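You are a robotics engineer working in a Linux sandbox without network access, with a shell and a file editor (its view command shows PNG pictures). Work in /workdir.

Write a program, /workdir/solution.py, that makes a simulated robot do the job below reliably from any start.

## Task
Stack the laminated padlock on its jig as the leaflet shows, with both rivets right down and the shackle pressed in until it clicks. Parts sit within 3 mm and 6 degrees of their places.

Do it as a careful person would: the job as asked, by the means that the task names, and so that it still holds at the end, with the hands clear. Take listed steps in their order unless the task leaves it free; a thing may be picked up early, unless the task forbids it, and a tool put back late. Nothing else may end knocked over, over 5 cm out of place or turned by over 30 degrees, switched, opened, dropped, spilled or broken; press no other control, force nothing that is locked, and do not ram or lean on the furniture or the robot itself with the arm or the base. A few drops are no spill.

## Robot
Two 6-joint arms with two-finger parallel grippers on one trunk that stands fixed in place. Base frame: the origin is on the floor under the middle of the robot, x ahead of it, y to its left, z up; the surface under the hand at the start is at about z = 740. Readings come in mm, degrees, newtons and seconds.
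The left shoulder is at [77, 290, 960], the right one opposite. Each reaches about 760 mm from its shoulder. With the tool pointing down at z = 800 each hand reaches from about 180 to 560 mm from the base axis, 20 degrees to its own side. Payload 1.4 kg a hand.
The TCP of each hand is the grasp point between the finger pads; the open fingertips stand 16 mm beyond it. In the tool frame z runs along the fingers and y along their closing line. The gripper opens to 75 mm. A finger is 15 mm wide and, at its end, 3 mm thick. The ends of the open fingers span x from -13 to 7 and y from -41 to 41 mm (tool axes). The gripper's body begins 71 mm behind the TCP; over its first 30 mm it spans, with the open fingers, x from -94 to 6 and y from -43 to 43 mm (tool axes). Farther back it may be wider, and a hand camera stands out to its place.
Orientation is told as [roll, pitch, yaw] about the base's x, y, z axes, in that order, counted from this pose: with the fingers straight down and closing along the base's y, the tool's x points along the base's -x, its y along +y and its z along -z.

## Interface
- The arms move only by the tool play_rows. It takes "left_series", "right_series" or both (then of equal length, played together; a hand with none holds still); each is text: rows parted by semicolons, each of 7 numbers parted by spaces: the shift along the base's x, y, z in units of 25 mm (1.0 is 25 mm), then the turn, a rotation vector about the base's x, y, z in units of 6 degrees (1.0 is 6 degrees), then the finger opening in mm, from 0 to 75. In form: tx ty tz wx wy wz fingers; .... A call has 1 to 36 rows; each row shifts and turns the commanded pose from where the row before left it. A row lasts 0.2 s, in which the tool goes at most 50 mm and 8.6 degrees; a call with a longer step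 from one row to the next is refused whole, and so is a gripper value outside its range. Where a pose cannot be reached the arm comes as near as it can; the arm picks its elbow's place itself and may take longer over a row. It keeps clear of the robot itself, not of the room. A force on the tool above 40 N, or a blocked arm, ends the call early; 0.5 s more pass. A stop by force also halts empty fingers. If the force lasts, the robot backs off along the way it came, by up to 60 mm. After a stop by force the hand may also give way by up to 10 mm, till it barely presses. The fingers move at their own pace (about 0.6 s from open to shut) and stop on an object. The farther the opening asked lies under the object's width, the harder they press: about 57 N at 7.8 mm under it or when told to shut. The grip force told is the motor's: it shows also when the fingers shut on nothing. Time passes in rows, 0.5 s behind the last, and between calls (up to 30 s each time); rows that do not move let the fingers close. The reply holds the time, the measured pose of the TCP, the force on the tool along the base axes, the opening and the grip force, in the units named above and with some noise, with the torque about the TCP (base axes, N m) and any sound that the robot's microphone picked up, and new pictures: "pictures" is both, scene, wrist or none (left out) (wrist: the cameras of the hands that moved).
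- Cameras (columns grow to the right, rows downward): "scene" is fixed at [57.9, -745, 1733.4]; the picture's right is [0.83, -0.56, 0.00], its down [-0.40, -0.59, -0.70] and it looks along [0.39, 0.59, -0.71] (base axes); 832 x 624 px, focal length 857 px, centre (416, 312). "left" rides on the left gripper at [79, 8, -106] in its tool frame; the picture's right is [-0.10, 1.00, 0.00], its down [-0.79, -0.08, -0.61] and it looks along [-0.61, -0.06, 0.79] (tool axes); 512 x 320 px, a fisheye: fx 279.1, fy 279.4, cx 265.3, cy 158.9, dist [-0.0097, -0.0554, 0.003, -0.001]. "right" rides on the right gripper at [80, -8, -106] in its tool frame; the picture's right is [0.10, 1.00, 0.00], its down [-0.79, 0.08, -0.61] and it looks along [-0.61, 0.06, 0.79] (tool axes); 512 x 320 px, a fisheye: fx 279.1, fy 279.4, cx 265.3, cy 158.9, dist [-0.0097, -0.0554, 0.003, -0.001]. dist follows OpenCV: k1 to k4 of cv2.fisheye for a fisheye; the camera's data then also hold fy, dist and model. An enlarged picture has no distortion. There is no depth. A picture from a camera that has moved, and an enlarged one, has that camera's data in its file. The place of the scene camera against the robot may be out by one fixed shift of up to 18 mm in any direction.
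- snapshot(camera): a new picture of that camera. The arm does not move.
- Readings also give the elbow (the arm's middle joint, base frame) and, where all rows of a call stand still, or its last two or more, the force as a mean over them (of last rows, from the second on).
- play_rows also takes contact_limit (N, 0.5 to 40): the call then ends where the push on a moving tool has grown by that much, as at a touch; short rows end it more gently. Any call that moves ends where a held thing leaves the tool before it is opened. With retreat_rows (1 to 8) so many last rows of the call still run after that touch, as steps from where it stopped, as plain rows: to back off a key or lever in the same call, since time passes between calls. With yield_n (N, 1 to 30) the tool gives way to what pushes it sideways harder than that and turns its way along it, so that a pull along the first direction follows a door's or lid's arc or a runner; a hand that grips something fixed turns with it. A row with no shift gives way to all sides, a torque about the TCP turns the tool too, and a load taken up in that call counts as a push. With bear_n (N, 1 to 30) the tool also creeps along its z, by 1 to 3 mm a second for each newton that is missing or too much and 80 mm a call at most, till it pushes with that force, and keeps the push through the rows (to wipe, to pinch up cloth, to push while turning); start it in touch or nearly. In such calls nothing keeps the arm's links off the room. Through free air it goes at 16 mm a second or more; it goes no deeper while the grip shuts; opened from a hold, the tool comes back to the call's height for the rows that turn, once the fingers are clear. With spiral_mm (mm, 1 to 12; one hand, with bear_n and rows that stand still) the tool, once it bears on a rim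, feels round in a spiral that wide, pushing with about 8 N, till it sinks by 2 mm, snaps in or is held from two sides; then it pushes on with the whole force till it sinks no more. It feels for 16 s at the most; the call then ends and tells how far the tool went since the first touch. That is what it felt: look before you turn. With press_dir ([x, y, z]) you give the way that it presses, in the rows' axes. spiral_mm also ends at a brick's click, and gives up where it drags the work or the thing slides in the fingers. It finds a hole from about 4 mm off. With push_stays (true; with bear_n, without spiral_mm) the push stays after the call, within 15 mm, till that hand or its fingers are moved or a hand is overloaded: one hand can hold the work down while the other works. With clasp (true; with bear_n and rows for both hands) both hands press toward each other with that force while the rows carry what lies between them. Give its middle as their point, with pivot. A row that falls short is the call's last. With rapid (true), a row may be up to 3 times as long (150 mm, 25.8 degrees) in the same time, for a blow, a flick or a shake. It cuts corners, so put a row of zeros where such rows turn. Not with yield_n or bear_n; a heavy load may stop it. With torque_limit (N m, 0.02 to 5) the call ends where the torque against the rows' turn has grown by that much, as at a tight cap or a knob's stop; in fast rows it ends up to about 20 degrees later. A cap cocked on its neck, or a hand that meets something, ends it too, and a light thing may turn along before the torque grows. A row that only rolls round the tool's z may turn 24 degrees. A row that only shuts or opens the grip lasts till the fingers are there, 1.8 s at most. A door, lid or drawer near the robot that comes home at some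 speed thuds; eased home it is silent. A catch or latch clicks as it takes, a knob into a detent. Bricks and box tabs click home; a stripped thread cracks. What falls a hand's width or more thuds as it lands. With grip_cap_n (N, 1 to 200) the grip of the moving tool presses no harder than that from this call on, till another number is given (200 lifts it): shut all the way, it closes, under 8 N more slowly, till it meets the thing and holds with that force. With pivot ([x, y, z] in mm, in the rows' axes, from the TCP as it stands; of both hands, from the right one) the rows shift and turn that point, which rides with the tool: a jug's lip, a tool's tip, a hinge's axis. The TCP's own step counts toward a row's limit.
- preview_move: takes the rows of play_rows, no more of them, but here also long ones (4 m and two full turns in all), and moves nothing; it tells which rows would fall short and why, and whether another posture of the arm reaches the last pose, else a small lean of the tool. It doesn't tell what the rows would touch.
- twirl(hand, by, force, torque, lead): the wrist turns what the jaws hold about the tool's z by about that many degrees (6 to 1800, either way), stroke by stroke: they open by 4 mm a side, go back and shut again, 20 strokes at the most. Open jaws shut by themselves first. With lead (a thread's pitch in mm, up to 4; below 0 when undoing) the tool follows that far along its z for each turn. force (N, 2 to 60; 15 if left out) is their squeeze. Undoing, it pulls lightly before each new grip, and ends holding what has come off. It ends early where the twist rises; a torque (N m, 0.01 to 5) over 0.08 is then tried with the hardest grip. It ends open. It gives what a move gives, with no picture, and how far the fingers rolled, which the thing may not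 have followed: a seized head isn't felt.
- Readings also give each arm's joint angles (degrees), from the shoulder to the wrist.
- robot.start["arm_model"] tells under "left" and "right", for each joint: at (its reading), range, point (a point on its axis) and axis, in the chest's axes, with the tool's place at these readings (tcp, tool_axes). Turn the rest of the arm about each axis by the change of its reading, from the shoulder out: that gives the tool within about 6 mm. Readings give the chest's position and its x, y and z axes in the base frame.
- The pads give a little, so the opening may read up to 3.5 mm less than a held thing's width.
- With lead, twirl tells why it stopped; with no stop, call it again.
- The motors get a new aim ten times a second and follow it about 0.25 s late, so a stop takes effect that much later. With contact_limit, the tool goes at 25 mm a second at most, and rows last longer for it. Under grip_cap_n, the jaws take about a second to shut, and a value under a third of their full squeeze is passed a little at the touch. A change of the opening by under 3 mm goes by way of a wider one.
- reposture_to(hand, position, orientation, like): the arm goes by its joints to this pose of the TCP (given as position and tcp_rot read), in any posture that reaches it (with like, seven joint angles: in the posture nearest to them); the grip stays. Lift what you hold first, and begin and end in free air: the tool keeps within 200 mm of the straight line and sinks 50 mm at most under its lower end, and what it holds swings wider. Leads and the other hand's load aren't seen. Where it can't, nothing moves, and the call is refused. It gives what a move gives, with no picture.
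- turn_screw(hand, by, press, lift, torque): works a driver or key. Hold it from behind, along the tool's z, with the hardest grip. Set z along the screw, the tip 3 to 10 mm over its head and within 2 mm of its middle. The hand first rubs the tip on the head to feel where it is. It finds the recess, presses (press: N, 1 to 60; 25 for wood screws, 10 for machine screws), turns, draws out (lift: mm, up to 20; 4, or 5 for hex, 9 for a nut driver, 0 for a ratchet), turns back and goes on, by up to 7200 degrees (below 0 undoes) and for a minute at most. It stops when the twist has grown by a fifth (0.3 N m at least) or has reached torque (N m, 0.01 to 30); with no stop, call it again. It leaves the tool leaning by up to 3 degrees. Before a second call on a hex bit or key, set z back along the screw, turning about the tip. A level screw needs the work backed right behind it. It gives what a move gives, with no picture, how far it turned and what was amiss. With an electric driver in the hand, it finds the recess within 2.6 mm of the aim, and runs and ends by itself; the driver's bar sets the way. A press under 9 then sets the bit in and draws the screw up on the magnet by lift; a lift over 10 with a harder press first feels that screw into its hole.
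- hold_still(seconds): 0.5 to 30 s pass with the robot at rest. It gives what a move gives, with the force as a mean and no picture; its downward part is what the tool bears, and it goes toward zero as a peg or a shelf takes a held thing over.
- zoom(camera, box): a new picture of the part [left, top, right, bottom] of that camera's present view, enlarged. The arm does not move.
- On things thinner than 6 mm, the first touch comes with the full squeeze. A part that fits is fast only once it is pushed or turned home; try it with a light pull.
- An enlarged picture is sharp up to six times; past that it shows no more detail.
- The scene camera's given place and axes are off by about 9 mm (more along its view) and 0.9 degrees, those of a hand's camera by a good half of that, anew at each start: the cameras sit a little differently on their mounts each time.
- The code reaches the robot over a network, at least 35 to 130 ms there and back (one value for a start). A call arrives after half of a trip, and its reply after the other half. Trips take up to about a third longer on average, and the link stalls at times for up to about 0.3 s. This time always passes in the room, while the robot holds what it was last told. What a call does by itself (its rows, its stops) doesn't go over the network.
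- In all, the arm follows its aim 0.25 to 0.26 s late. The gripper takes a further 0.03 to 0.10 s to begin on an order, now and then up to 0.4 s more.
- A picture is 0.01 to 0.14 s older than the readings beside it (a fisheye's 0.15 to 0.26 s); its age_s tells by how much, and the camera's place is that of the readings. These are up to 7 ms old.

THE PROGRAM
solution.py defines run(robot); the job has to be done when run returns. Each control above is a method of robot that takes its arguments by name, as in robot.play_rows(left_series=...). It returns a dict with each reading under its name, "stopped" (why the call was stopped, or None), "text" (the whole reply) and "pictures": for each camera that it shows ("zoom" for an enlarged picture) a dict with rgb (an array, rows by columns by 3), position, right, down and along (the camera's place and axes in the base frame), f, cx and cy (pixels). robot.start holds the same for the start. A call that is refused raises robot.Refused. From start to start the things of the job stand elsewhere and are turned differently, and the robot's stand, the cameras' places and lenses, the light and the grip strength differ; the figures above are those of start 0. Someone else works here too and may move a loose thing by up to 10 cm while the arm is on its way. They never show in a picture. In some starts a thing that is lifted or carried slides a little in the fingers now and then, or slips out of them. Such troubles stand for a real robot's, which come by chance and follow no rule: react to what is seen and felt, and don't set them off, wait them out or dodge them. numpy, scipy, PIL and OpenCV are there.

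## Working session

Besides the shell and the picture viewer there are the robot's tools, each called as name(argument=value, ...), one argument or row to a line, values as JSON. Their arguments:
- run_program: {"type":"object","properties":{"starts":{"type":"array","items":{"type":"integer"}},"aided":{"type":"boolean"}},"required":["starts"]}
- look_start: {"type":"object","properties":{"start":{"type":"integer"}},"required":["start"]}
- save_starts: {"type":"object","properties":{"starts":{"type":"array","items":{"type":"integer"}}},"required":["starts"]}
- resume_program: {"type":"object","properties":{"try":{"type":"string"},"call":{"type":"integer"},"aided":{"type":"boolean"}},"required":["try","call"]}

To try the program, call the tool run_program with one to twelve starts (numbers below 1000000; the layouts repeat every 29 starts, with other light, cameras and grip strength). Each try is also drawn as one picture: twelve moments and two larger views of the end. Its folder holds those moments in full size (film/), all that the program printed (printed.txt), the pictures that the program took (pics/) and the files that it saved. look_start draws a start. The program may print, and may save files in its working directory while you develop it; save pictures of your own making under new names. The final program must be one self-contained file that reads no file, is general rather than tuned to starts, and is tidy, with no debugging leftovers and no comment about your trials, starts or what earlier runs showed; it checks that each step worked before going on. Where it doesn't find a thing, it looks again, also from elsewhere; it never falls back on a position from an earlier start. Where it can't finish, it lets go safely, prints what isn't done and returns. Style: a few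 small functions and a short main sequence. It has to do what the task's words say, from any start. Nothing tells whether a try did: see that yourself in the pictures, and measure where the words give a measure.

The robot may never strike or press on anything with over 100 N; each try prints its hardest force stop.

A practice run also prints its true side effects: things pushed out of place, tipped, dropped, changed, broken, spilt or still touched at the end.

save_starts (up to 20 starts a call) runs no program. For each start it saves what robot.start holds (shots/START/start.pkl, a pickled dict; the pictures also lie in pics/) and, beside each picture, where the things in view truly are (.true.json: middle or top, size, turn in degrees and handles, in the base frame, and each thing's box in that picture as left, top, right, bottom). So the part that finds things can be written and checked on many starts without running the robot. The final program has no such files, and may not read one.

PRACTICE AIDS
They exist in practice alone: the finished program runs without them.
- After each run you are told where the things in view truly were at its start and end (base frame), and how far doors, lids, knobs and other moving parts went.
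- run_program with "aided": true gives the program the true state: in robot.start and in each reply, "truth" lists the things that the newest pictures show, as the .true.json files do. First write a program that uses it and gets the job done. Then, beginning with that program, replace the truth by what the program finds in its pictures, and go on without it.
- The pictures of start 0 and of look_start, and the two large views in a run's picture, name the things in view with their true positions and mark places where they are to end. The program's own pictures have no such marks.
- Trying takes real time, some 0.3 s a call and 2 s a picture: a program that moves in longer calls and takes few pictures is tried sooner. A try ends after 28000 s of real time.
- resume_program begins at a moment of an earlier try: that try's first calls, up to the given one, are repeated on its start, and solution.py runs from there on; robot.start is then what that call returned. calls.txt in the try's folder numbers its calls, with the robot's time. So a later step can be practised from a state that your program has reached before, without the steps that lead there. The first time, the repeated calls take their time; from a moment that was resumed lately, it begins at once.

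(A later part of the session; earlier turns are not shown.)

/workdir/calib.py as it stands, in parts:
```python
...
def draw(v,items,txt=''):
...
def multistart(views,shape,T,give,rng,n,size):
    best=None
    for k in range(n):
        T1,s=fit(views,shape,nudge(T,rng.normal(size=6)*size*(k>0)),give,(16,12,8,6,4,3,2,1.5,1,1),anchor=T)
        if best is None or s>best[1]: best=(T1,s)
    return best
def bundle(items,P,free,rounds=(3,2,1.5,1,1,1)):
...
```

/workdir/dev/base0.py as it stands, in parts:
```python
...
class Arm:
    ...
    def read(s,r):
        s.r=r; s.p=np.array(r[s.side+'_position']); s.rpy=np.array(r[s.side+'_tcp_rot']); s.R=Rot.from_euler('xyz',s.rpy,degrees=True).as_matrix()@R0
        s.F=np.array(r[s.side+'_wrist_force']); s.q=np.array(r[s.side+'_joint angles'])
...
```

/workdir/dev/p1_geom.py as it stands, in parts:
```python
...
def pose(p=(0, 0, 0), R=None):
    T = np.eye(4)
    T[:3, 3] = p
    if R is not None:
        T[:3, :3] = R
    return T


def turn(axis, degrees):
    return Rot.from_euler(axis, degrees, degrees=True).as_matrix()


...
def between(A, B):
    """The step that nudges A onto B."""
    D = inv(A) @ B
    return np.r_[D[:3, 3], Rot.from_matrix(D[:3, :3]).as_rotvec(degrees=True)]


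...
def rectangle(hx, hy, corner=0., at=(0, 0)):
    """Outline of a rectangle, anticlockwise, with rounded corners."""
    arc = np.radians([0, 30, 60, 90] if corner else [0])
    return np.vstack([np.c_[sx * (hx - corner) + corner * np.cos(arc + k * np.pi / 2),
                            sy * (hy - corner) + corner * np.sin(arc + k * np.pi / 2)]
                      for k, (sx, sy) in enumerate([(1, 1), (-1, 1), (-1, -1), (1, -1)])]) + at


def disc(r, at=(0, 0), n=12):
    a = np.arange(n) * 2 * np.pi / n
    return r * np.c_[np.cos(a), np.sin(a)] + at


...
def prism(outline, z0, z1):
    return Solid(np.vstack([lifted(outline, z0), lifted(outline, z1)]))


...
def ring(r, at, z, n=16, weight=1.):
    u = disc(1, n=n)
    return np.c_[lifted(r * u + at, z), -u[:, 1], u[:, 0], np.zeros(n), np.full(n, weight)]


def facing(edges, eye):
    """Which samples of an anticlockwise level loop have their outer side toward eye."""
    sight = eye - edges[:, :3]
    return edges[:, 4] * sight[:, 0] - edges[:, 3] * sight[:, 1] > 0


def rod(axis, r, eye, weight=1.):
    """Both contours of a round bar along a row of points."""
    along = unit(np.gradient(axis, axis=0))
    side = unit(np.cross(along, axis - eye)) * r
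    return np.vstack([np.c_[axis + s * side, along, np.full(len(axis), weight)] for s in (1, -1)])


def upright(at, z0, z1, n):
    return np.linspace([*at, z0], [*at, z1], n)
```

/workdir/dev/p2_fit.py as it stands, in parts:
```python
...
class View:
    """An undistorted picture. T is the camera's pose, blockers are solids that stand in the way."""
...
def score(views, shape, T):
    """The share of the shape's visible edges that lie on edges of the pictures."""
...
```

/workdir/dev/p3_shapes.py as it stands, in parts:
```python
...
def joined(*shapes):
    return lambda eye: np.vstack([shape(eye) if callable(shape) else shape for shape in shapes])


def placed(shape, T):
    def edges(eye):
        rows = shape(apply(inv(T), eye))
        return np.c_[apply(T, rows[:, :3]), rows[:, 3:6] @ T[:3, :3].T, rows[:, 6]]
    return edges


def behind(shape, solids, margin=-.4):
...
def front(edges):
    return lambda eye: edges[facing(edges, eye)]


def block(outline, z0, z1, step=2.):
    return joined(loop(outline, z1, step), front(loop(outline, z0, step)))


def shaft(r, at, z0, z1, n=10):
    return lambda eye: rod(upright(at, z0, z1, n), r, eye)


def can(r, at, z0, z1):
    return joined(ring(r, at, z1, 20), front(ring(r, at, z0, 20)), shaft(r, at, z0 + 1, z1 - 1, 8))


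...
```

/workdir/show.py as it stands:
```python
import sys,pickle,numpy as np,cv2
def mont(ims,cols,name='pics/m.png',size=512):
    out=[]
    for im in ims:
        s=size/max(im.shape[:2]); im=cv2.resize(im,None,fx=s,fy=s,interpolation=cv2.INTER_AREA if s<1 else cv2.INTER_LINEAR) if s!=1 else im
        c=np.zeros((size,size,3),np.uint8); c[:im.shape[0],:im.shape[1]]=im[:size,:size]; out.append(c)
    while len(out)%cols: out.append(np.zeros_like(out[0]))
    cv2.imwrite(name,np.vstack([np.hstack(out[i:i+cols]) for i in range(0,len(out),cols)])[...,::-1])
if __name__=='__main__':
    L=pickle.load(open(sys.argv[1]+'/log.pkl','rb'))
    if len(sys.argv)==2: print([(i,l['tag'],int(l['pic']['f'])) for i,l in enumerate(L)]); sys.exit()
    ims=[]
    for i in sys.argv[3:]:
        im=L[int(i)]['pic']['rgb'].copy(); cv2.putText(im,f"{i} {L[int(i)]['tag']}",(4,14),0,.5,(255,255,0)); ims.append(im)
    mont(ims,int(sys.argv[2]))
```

View /workdir/pics/m.png

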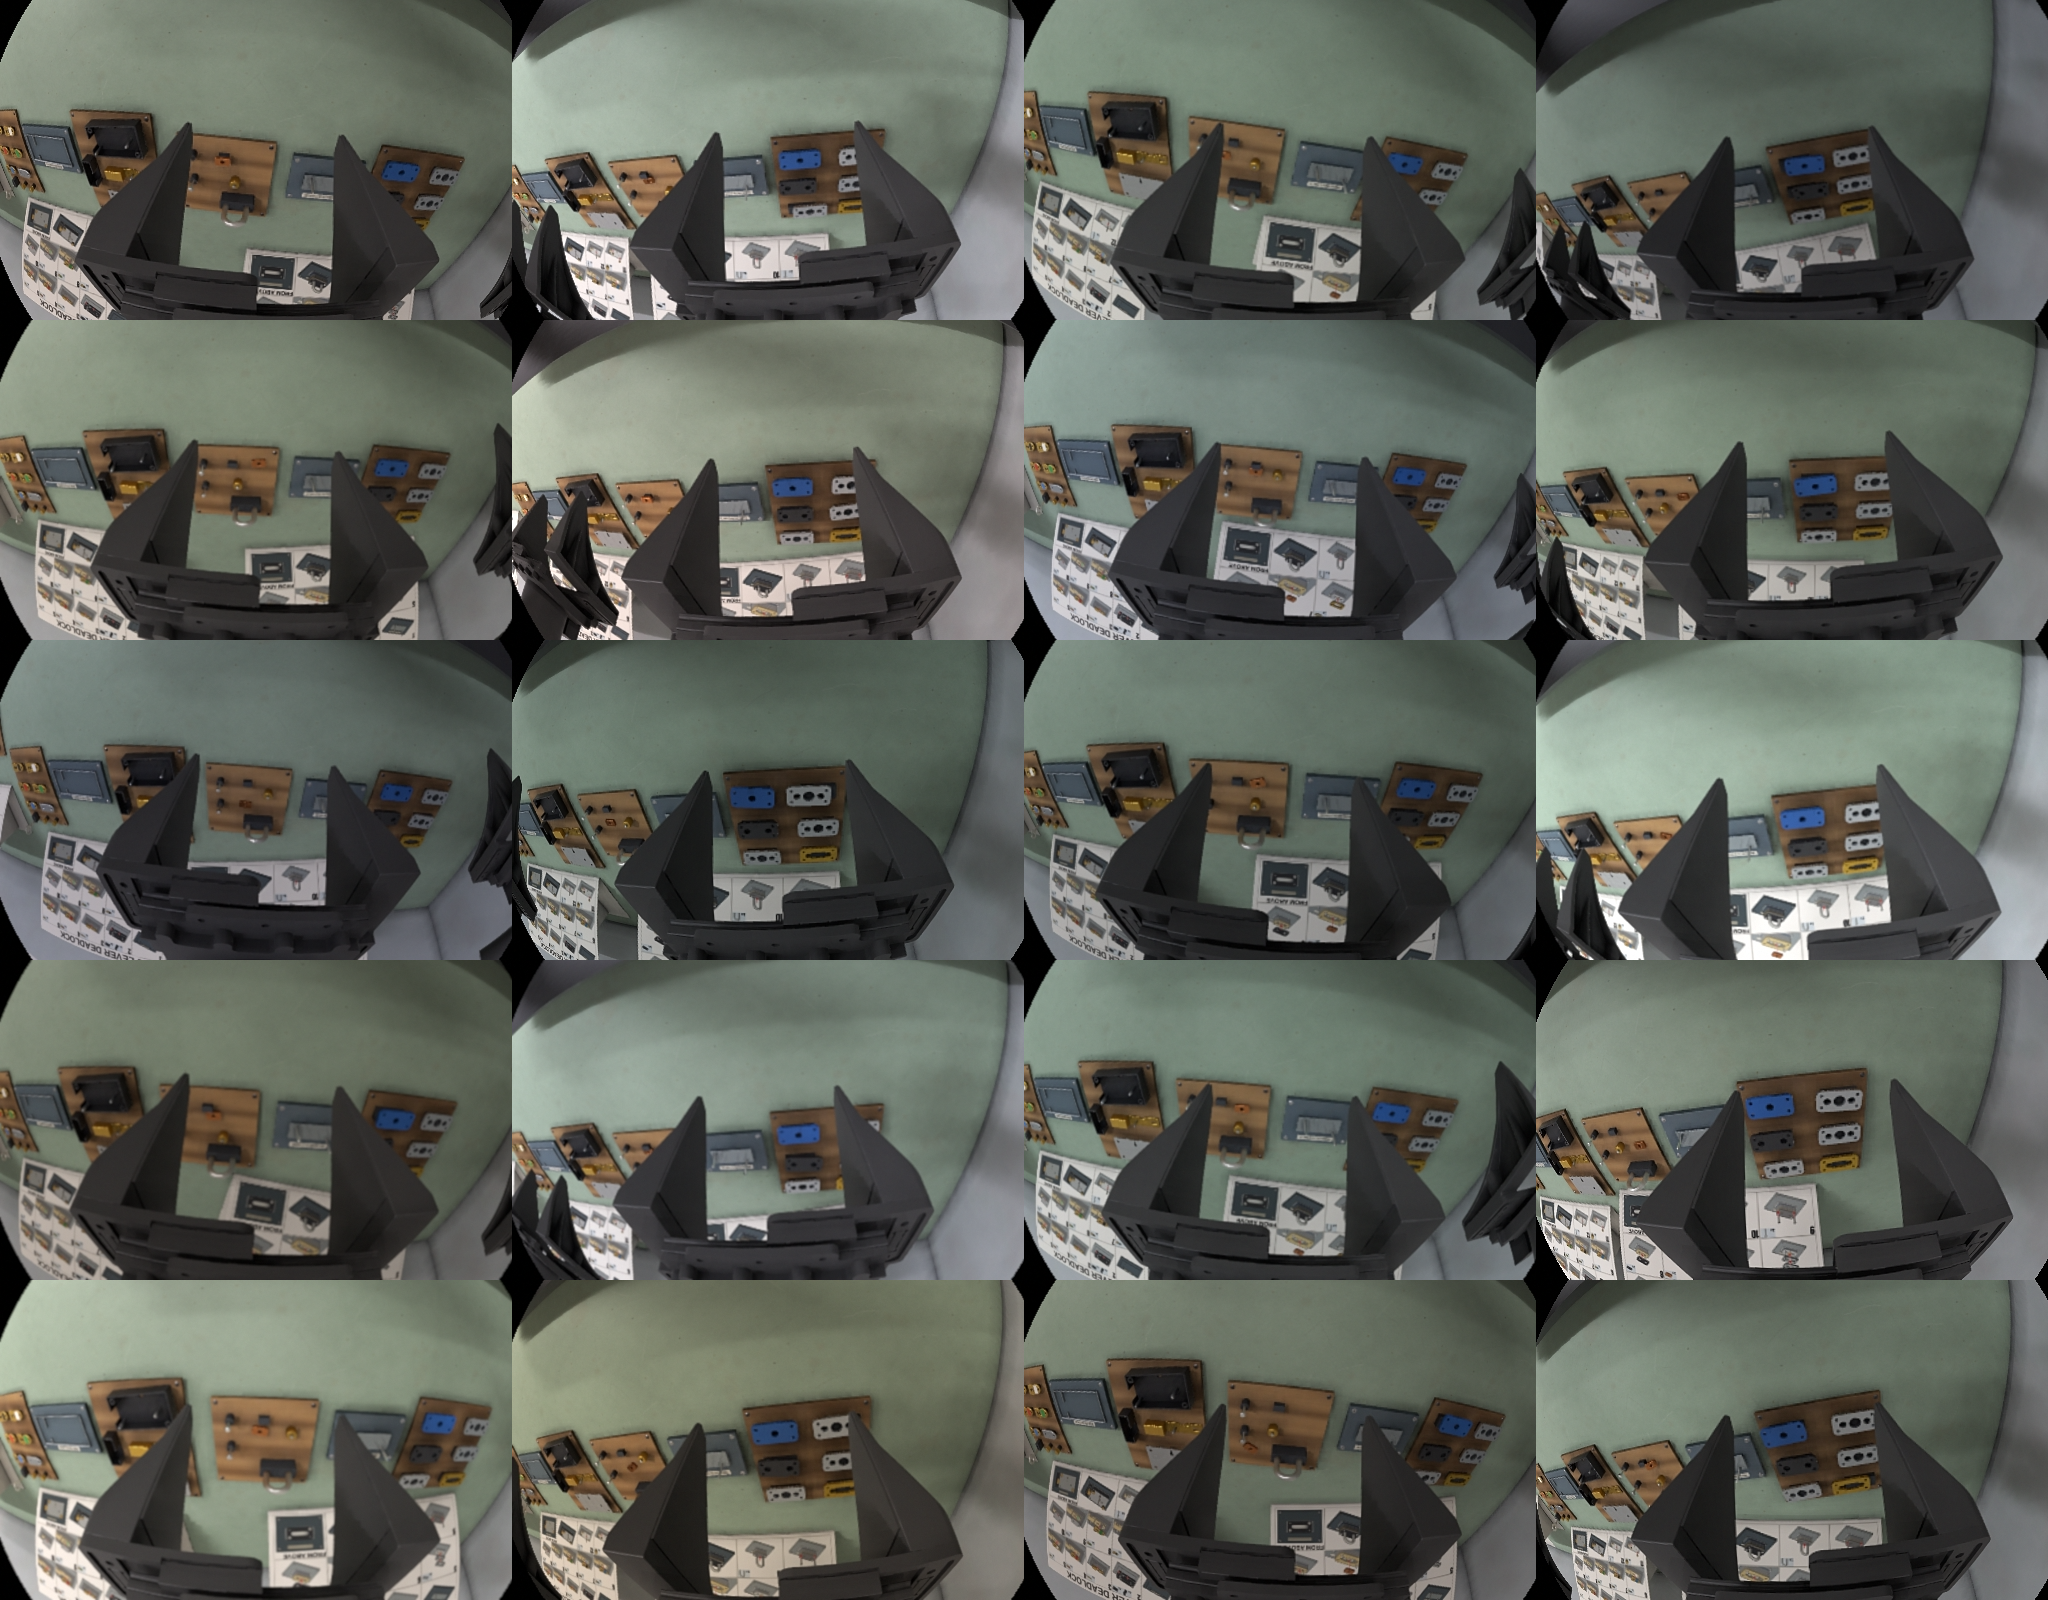

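```bash
cd /workdir && cat > c7.py <<'E'
exec(open('calib.py').read()); exec(open('dev/p3_shapes.py').read())
L=pickle.load(open('runs/008_start2/log.pkl','rb')); rng=np.random.default_rng(0)
def tray(P):
    sol=[prism(disc(6.2,(x,-48)),0,14.3) for x in (-50,-2)]+[prism(rectangle(5,8,at=(-50,0)),0,9.8),prism(rectangle(10,28,at=(36.5,24.3)),0,21.6),prism(disc(8,(P['cx'],P['cy'])),0,15)]
    e=[block(rectangle(P['hx'],P['hy']),-P['th'],0,3.3)]+[ring(3.5,c,.9,12) for c in rectangle(P['sx'],P['sy'])]+[can(P['tr'],(x,P['ty']),0,P['tz']) for x in (P['tx'],P['tx']+48)]
    e+=[block(rectangle(P['rw'],P['rl'],at=(P['rx'],P['ry'])),0,P['rz'],1.3),block(rectangle(P['kw'],P['kl'],at=(P['kx'],P['ky'])),0,P['kz'],2.3)]
    c=(P['cx'],P['cy']); back=lambda E:(lambda eye:E[~facing(E,eye)])
    cyl=[shaft(P['cr'],c,2,13,10),front(ring(P['cb'],c,P['cbz'],28)),back(ring(P['ct'],c,P['ctz'],28)),ring(P['st'],c,P['stz'],12),shaft(P['sr'],c,16,19,3),front(ring(P['sr'],c,15,12))]
    T=pose([P['bx'],P['by'],0],turn('z',P['byaw'])); bar=placed(joined(block(rectangle(P['bw'],P['bl'],P['bc']),0,P['bz'],1.2),ring(P['bh'],(0,0),P['bz'],16)),T)
    riv=[]
    for c in ((P['v1x'],P['v1y']),(P['v2x'],P['v2y'])): riv+=[ring(P['hr2'],c,P['hz2'],14),front(ring(P['hr'],c,P['hz'],18)),shaft(P['rr'],c,16,27,8)]
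    a=np.linspace(0,np.pi,22); ax=np.vstack([upright((0,17),23,P['sh']-2,8),np.c_[0*a,17*np.cos(a),P['sh']+17*np.sin(a)],upright((0,-17),P['sh']-2,23,8)])
    S=pose([P['shx'],P['shy'],0],turn('xyz',[P['s1'],P['s2'],P['s3']]))
    return behind(joined(*e,*cyl,bar,*riv,placed(lambda eye:rod(ax,P['shr'],eye),S)),sol,-.8)
P=dict(hx=80,hy=75,th=6.5,sx=73.2,sy=68.2,tx=-50,ty=-48,tr=6.2,tz=14.3,rx=-50,ry=0,rw=5,rl=8,rz=9.8,kx=36.5,ky=24.3,kw=10,kl=28,kz=21.6,
 cx=-13,cy=42,cr=8,cb=7.8,cbz=.5,ct=7.8,ctz=14.3,st=2,stz=20,sr=2.5,bx=-36,by=-1,byaw=4,bw=7,bl=11.5,bc=2,bz=5,bh=3,v1x=-50,v1y=-48,v2x=-2,v2y=-48,hr2=3.1,hz2=34,hr=4.1,hz=30.6,rr=2,
 sh=43,shx=36,shy=24,s1=0,s2=0,s3=0,shr=4.85)
_,Ts=pickle.load(open('c4.pkl','rb')); items=[]
for i,k in ((0,0),(1,1),(2,2),(7,5),(8,6),(9,7)):
    v=View(L[i]['pic']); T,s=multistart([v],tray(P),Ts[k],[20]*3+[2]*3,rng,8,[3,3,4,.5,.5,.5]); print(i,s,between(pose(),T)); items.append([v,tray,T,1])
bundle(items,P,['cx','cy','bx','by','byaw','v1x','v1y','v2x','v2y','shx','shy','s1','s2','s3'],(6,5,4,3,2))
for i,k in ((3,2),(4,2),(5,2),(6,3)): items.append([View(L[i]['pic']),tray,items[k][2],1])
bundle(items,P,[k for k in P if k not in ('tx','ty')],(4,3,2,2,1.5,1,1))
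for v,m,T,_ in items: print(round(score([v],m(P),T),2),end=' ')
mont([draw(v,[(m(P),T)]) for v,m,T,_ in items[2:]],4,size=500)
E
python c7.py
```

```text
0 0.6091731405180747 [ 526.05 -210.48  737.81   -0.87    0.89    1.33]
1 0.6205257353224609 [ 528.99 -212.21  738.7    -1.19    0.72    1.07]
2 0.5536721446006153 [ 528.23 -210.4   739.25   -1.03    0.84    1.21]
7 0.5586411953927521 [ 532.01 -208.35  739.61   -1.41    0.66    0.63]
8 0.48535793301826086 [ 536.41 -211.04  738.78    0.26    1.25    5.08]
9 0.43119462112520013 [ 530.04 -211.46  742.16   -1.28    1.22    0.8 ]
{'cx': -12.44, 'cy': 38.1, 'bx': -33.97, 'by': 2.67, 'byaw': 7.81, 'v1x': -50.03, 'v1y': -47.98, 'v2x': -1.98, 'v2y': -48.1, 'shx': 36.83, 'shy': 24.57, 's1': 2.27, 's2': -0.34, 's3': 0.25}
{'hx': 80.05, 'hy': 74.91, 'th': 6.5, 'sx': 72.97, 'sy': 68.1, 'tr': 6.23, 'tz': 14.26, 'rx': -49.42, 'ry': 0.07, 'rw': 5.21, 'rl': 8.04, 'rz': 9.15, 'kx': 36.35, 'ky': 24.13, 'kw': 9.86, 'kl': 28.01, 'kz': 22.14, 'cx': -13.0, 'cy': 37.68, 'cr': 7.6, 'cb': 7.67, 'cbz': 1.52, 'ct': 8.12, 'ctz': 13.61, 'st': 1.92, 'stz': 21.69, 'sr': 2.45, 'bx': -33.47, 'by': 2.69, 'byaw': 7.32, 'bw': 6.94, 'bl': 11.54, 'bc': 2.75, 'bz': 4.0, 'bh': 3.19, 'v1x': -50.08, 'v1y': -47.96, 'v2x': -2.09, 'v2y': -48.04, 'hr2': 3.08, 'hz2': 33.98, 'hr': 4.11, 'hz': 30.61, 'rr': 1.92, 'sh': 42.97, 'shx': 35.3, 'shy': 24.58, 's1': 2.42, 's2': 1.2, 's3': -0.01, 'shr': 4.71}
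0.76 0.78 0.72 0.59 0.71 0.62 0.67 0.37 0.78 0.65 
```

View /workdir/pics/m.png

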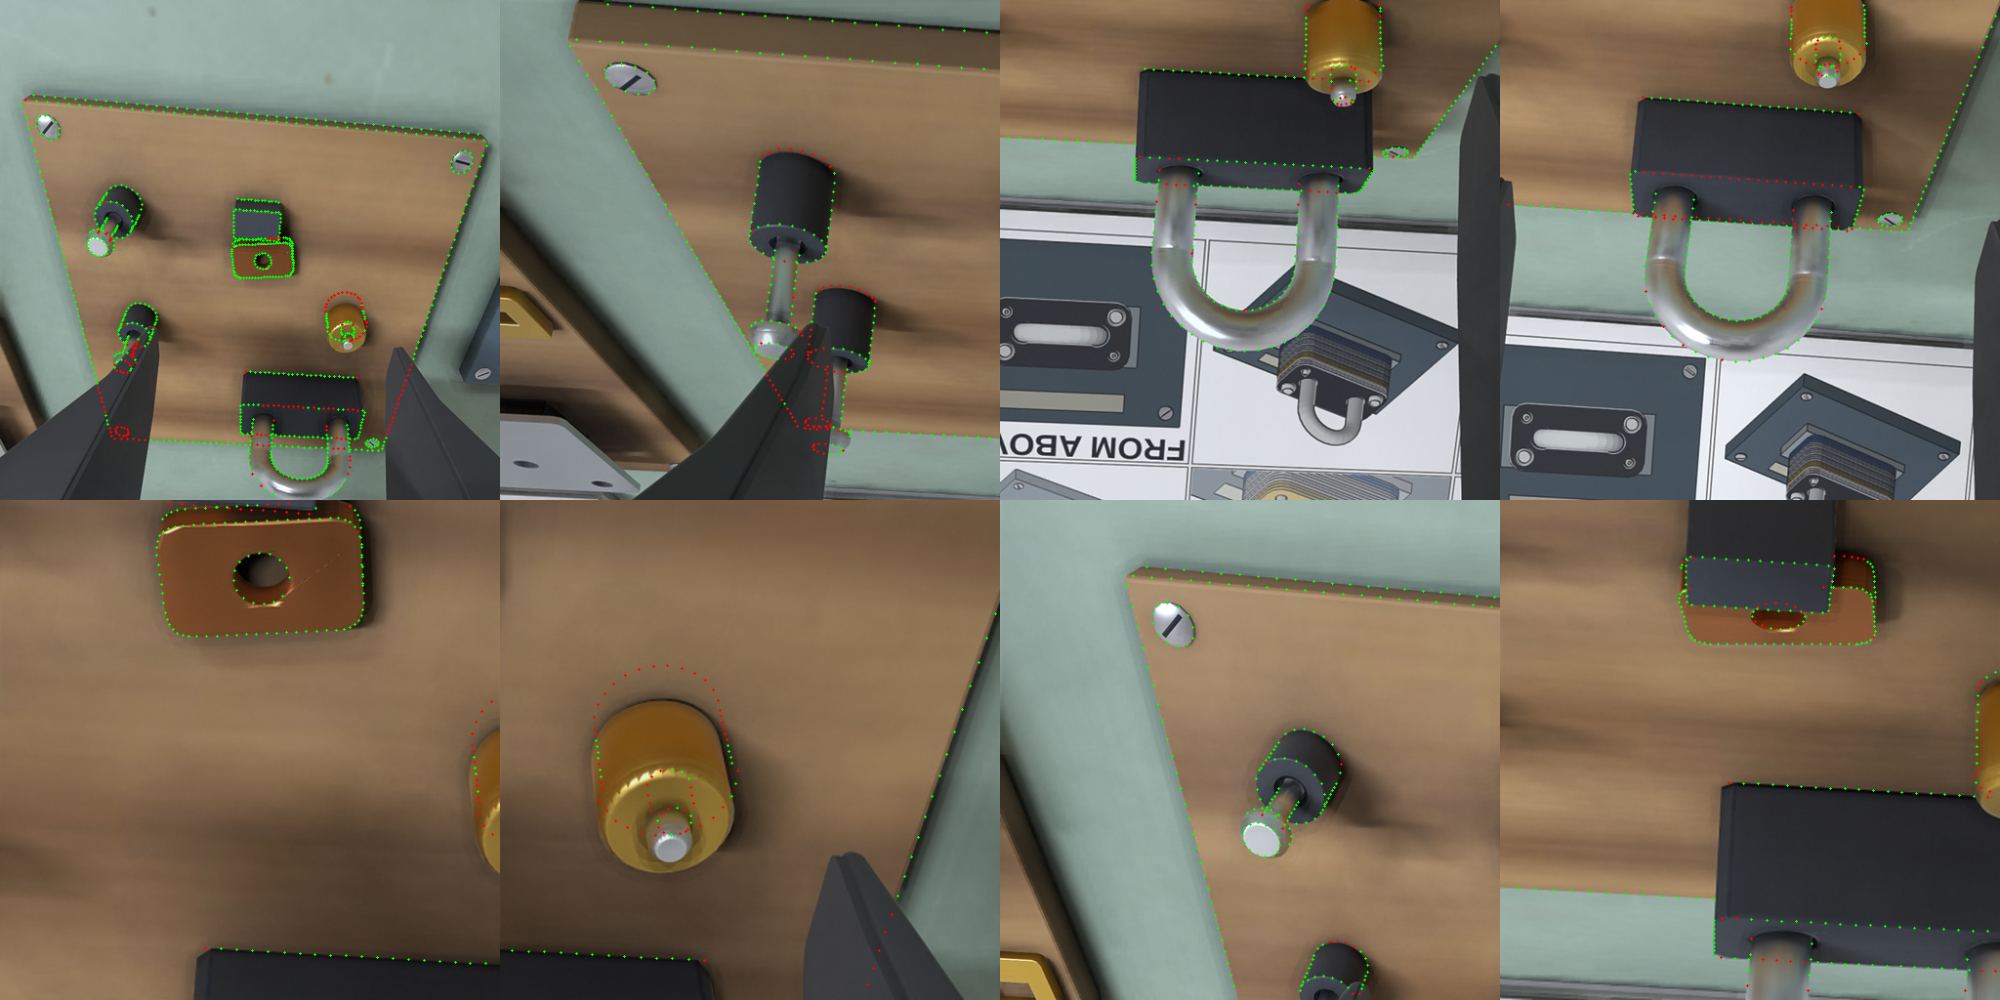

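```bash
cd /workdir && sed -i 's/cx=-13,cy=42/cx=-9,cy=38.7/; s/bx=-36,by=-1,byaw=4/bx=-33.8,by=2.7,byaw=7.3/' c7.py && python c7.py | tail -2; python - <<'E'
import json
for t in json.load(open('/workdir/shots/2/pics/000_right.true.json'))['things']: print(t['name'],t['centre'],t['size'],t['foot_top_z'],t['tilt'])
E
```

```text
{'hx': 80.08, 'hy': 74.92, 'th': 6.5, 'sx': 73.0, 'sy': 68.11, 'tr': 6.24, 'tz': 14.26, 'rx': -49.45, 'ry': 0.12, 'rw': 5.2, 'rl': 8.03, 'rz': 9.18, 'kx': 36.37, 'ky': 24.18, 'kw': 9.87, 'kl': 28.0, 'kz': 22.1, 'cx': -7.47, 'cy': 38.61, 'cr': 7.9, 'cb': 7.39, 'cbz': 0.27, 'ct': 7.38, 'ctz': 15.0, 'st': 2.03, 'stz': 19.72, 'sr': 2.48, 'bx': -33.49, 'by': 2.69, 'byaw': 7.39, 'bw': 6.94, 'bl': 11.55, 'bc': 2.75, 'bz': 4.03, 'bh': 3.2, 'v1x': -50.09, 'v1y': -47.95, 'v2x': -2.09, 'v2y': -48.03, 'hr2': 3.08, 'hz2': 33.99, 'hr': 4.11, 'hz': 30.62, 'rr': 1.92, 'sh': 42.88, 'shx': 35.52, 'shy': 24.62, 's1': 2.41, 's2': 1.1, 's3': -0.07, 'shr': 4.71}
0.8 0.82 0.76 0.59 0.78 0.69 0.7 0.66 0.78 0.67 keyhole plate [462.0, 70.0, 760.0] [64.0, 33.0, 5.0] [758.0, 763.0] 0
core plate [462.0, 163.0, 760.0] [64.0, 33.0, 5.0] [758.0, 763.0] 0
core plate [591.0, 84.0, 760.0] [64.0, 33.0, 5.0] [758.0, 763.0] 0
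core plate [526.0, 166.0, 760.0] [64.0, 33.0, 5.0] [758.0, 763.0] 0
latch plate [591.0, 169.0, 760.0] [64.0, 33.0, 5.0] [758.0, 763.0] 0
shackle plate [523.0, 64.0, 760.0] [64.0, 33.0, 5.0] [758.0, 763.0] 0
lock cylinder [518.0, -169.0, 758.0] [16.0, 16.0, 20.0] [748.0, 768.0] 0
locking bar [492.0, -205.0, 750.0] [23.0, 14.0, 5.0] [748.0, 753.0] 0
rivet [476.0, -255.0, 765.0] [8.0, 8.0, 34.0] [748.0, 782.0] 0
rivet [524.0, -255.0, 765.0] [8.0, 8.0, 34.0] [748.0, 782.0] 0
shackle [562.0, -184.0, 780.0] [44.0, 10.0, 65.0] [746.0, 813.0] 3
lock case [458.0, -384.0, 761.0] [100.0, 60.0, 26.0] [748.0, 774.0] 0
dead bolt [536.0, -374.0, 757.0] [100.0, 20.0, 18.0] [748.0, 766.0] 0
```

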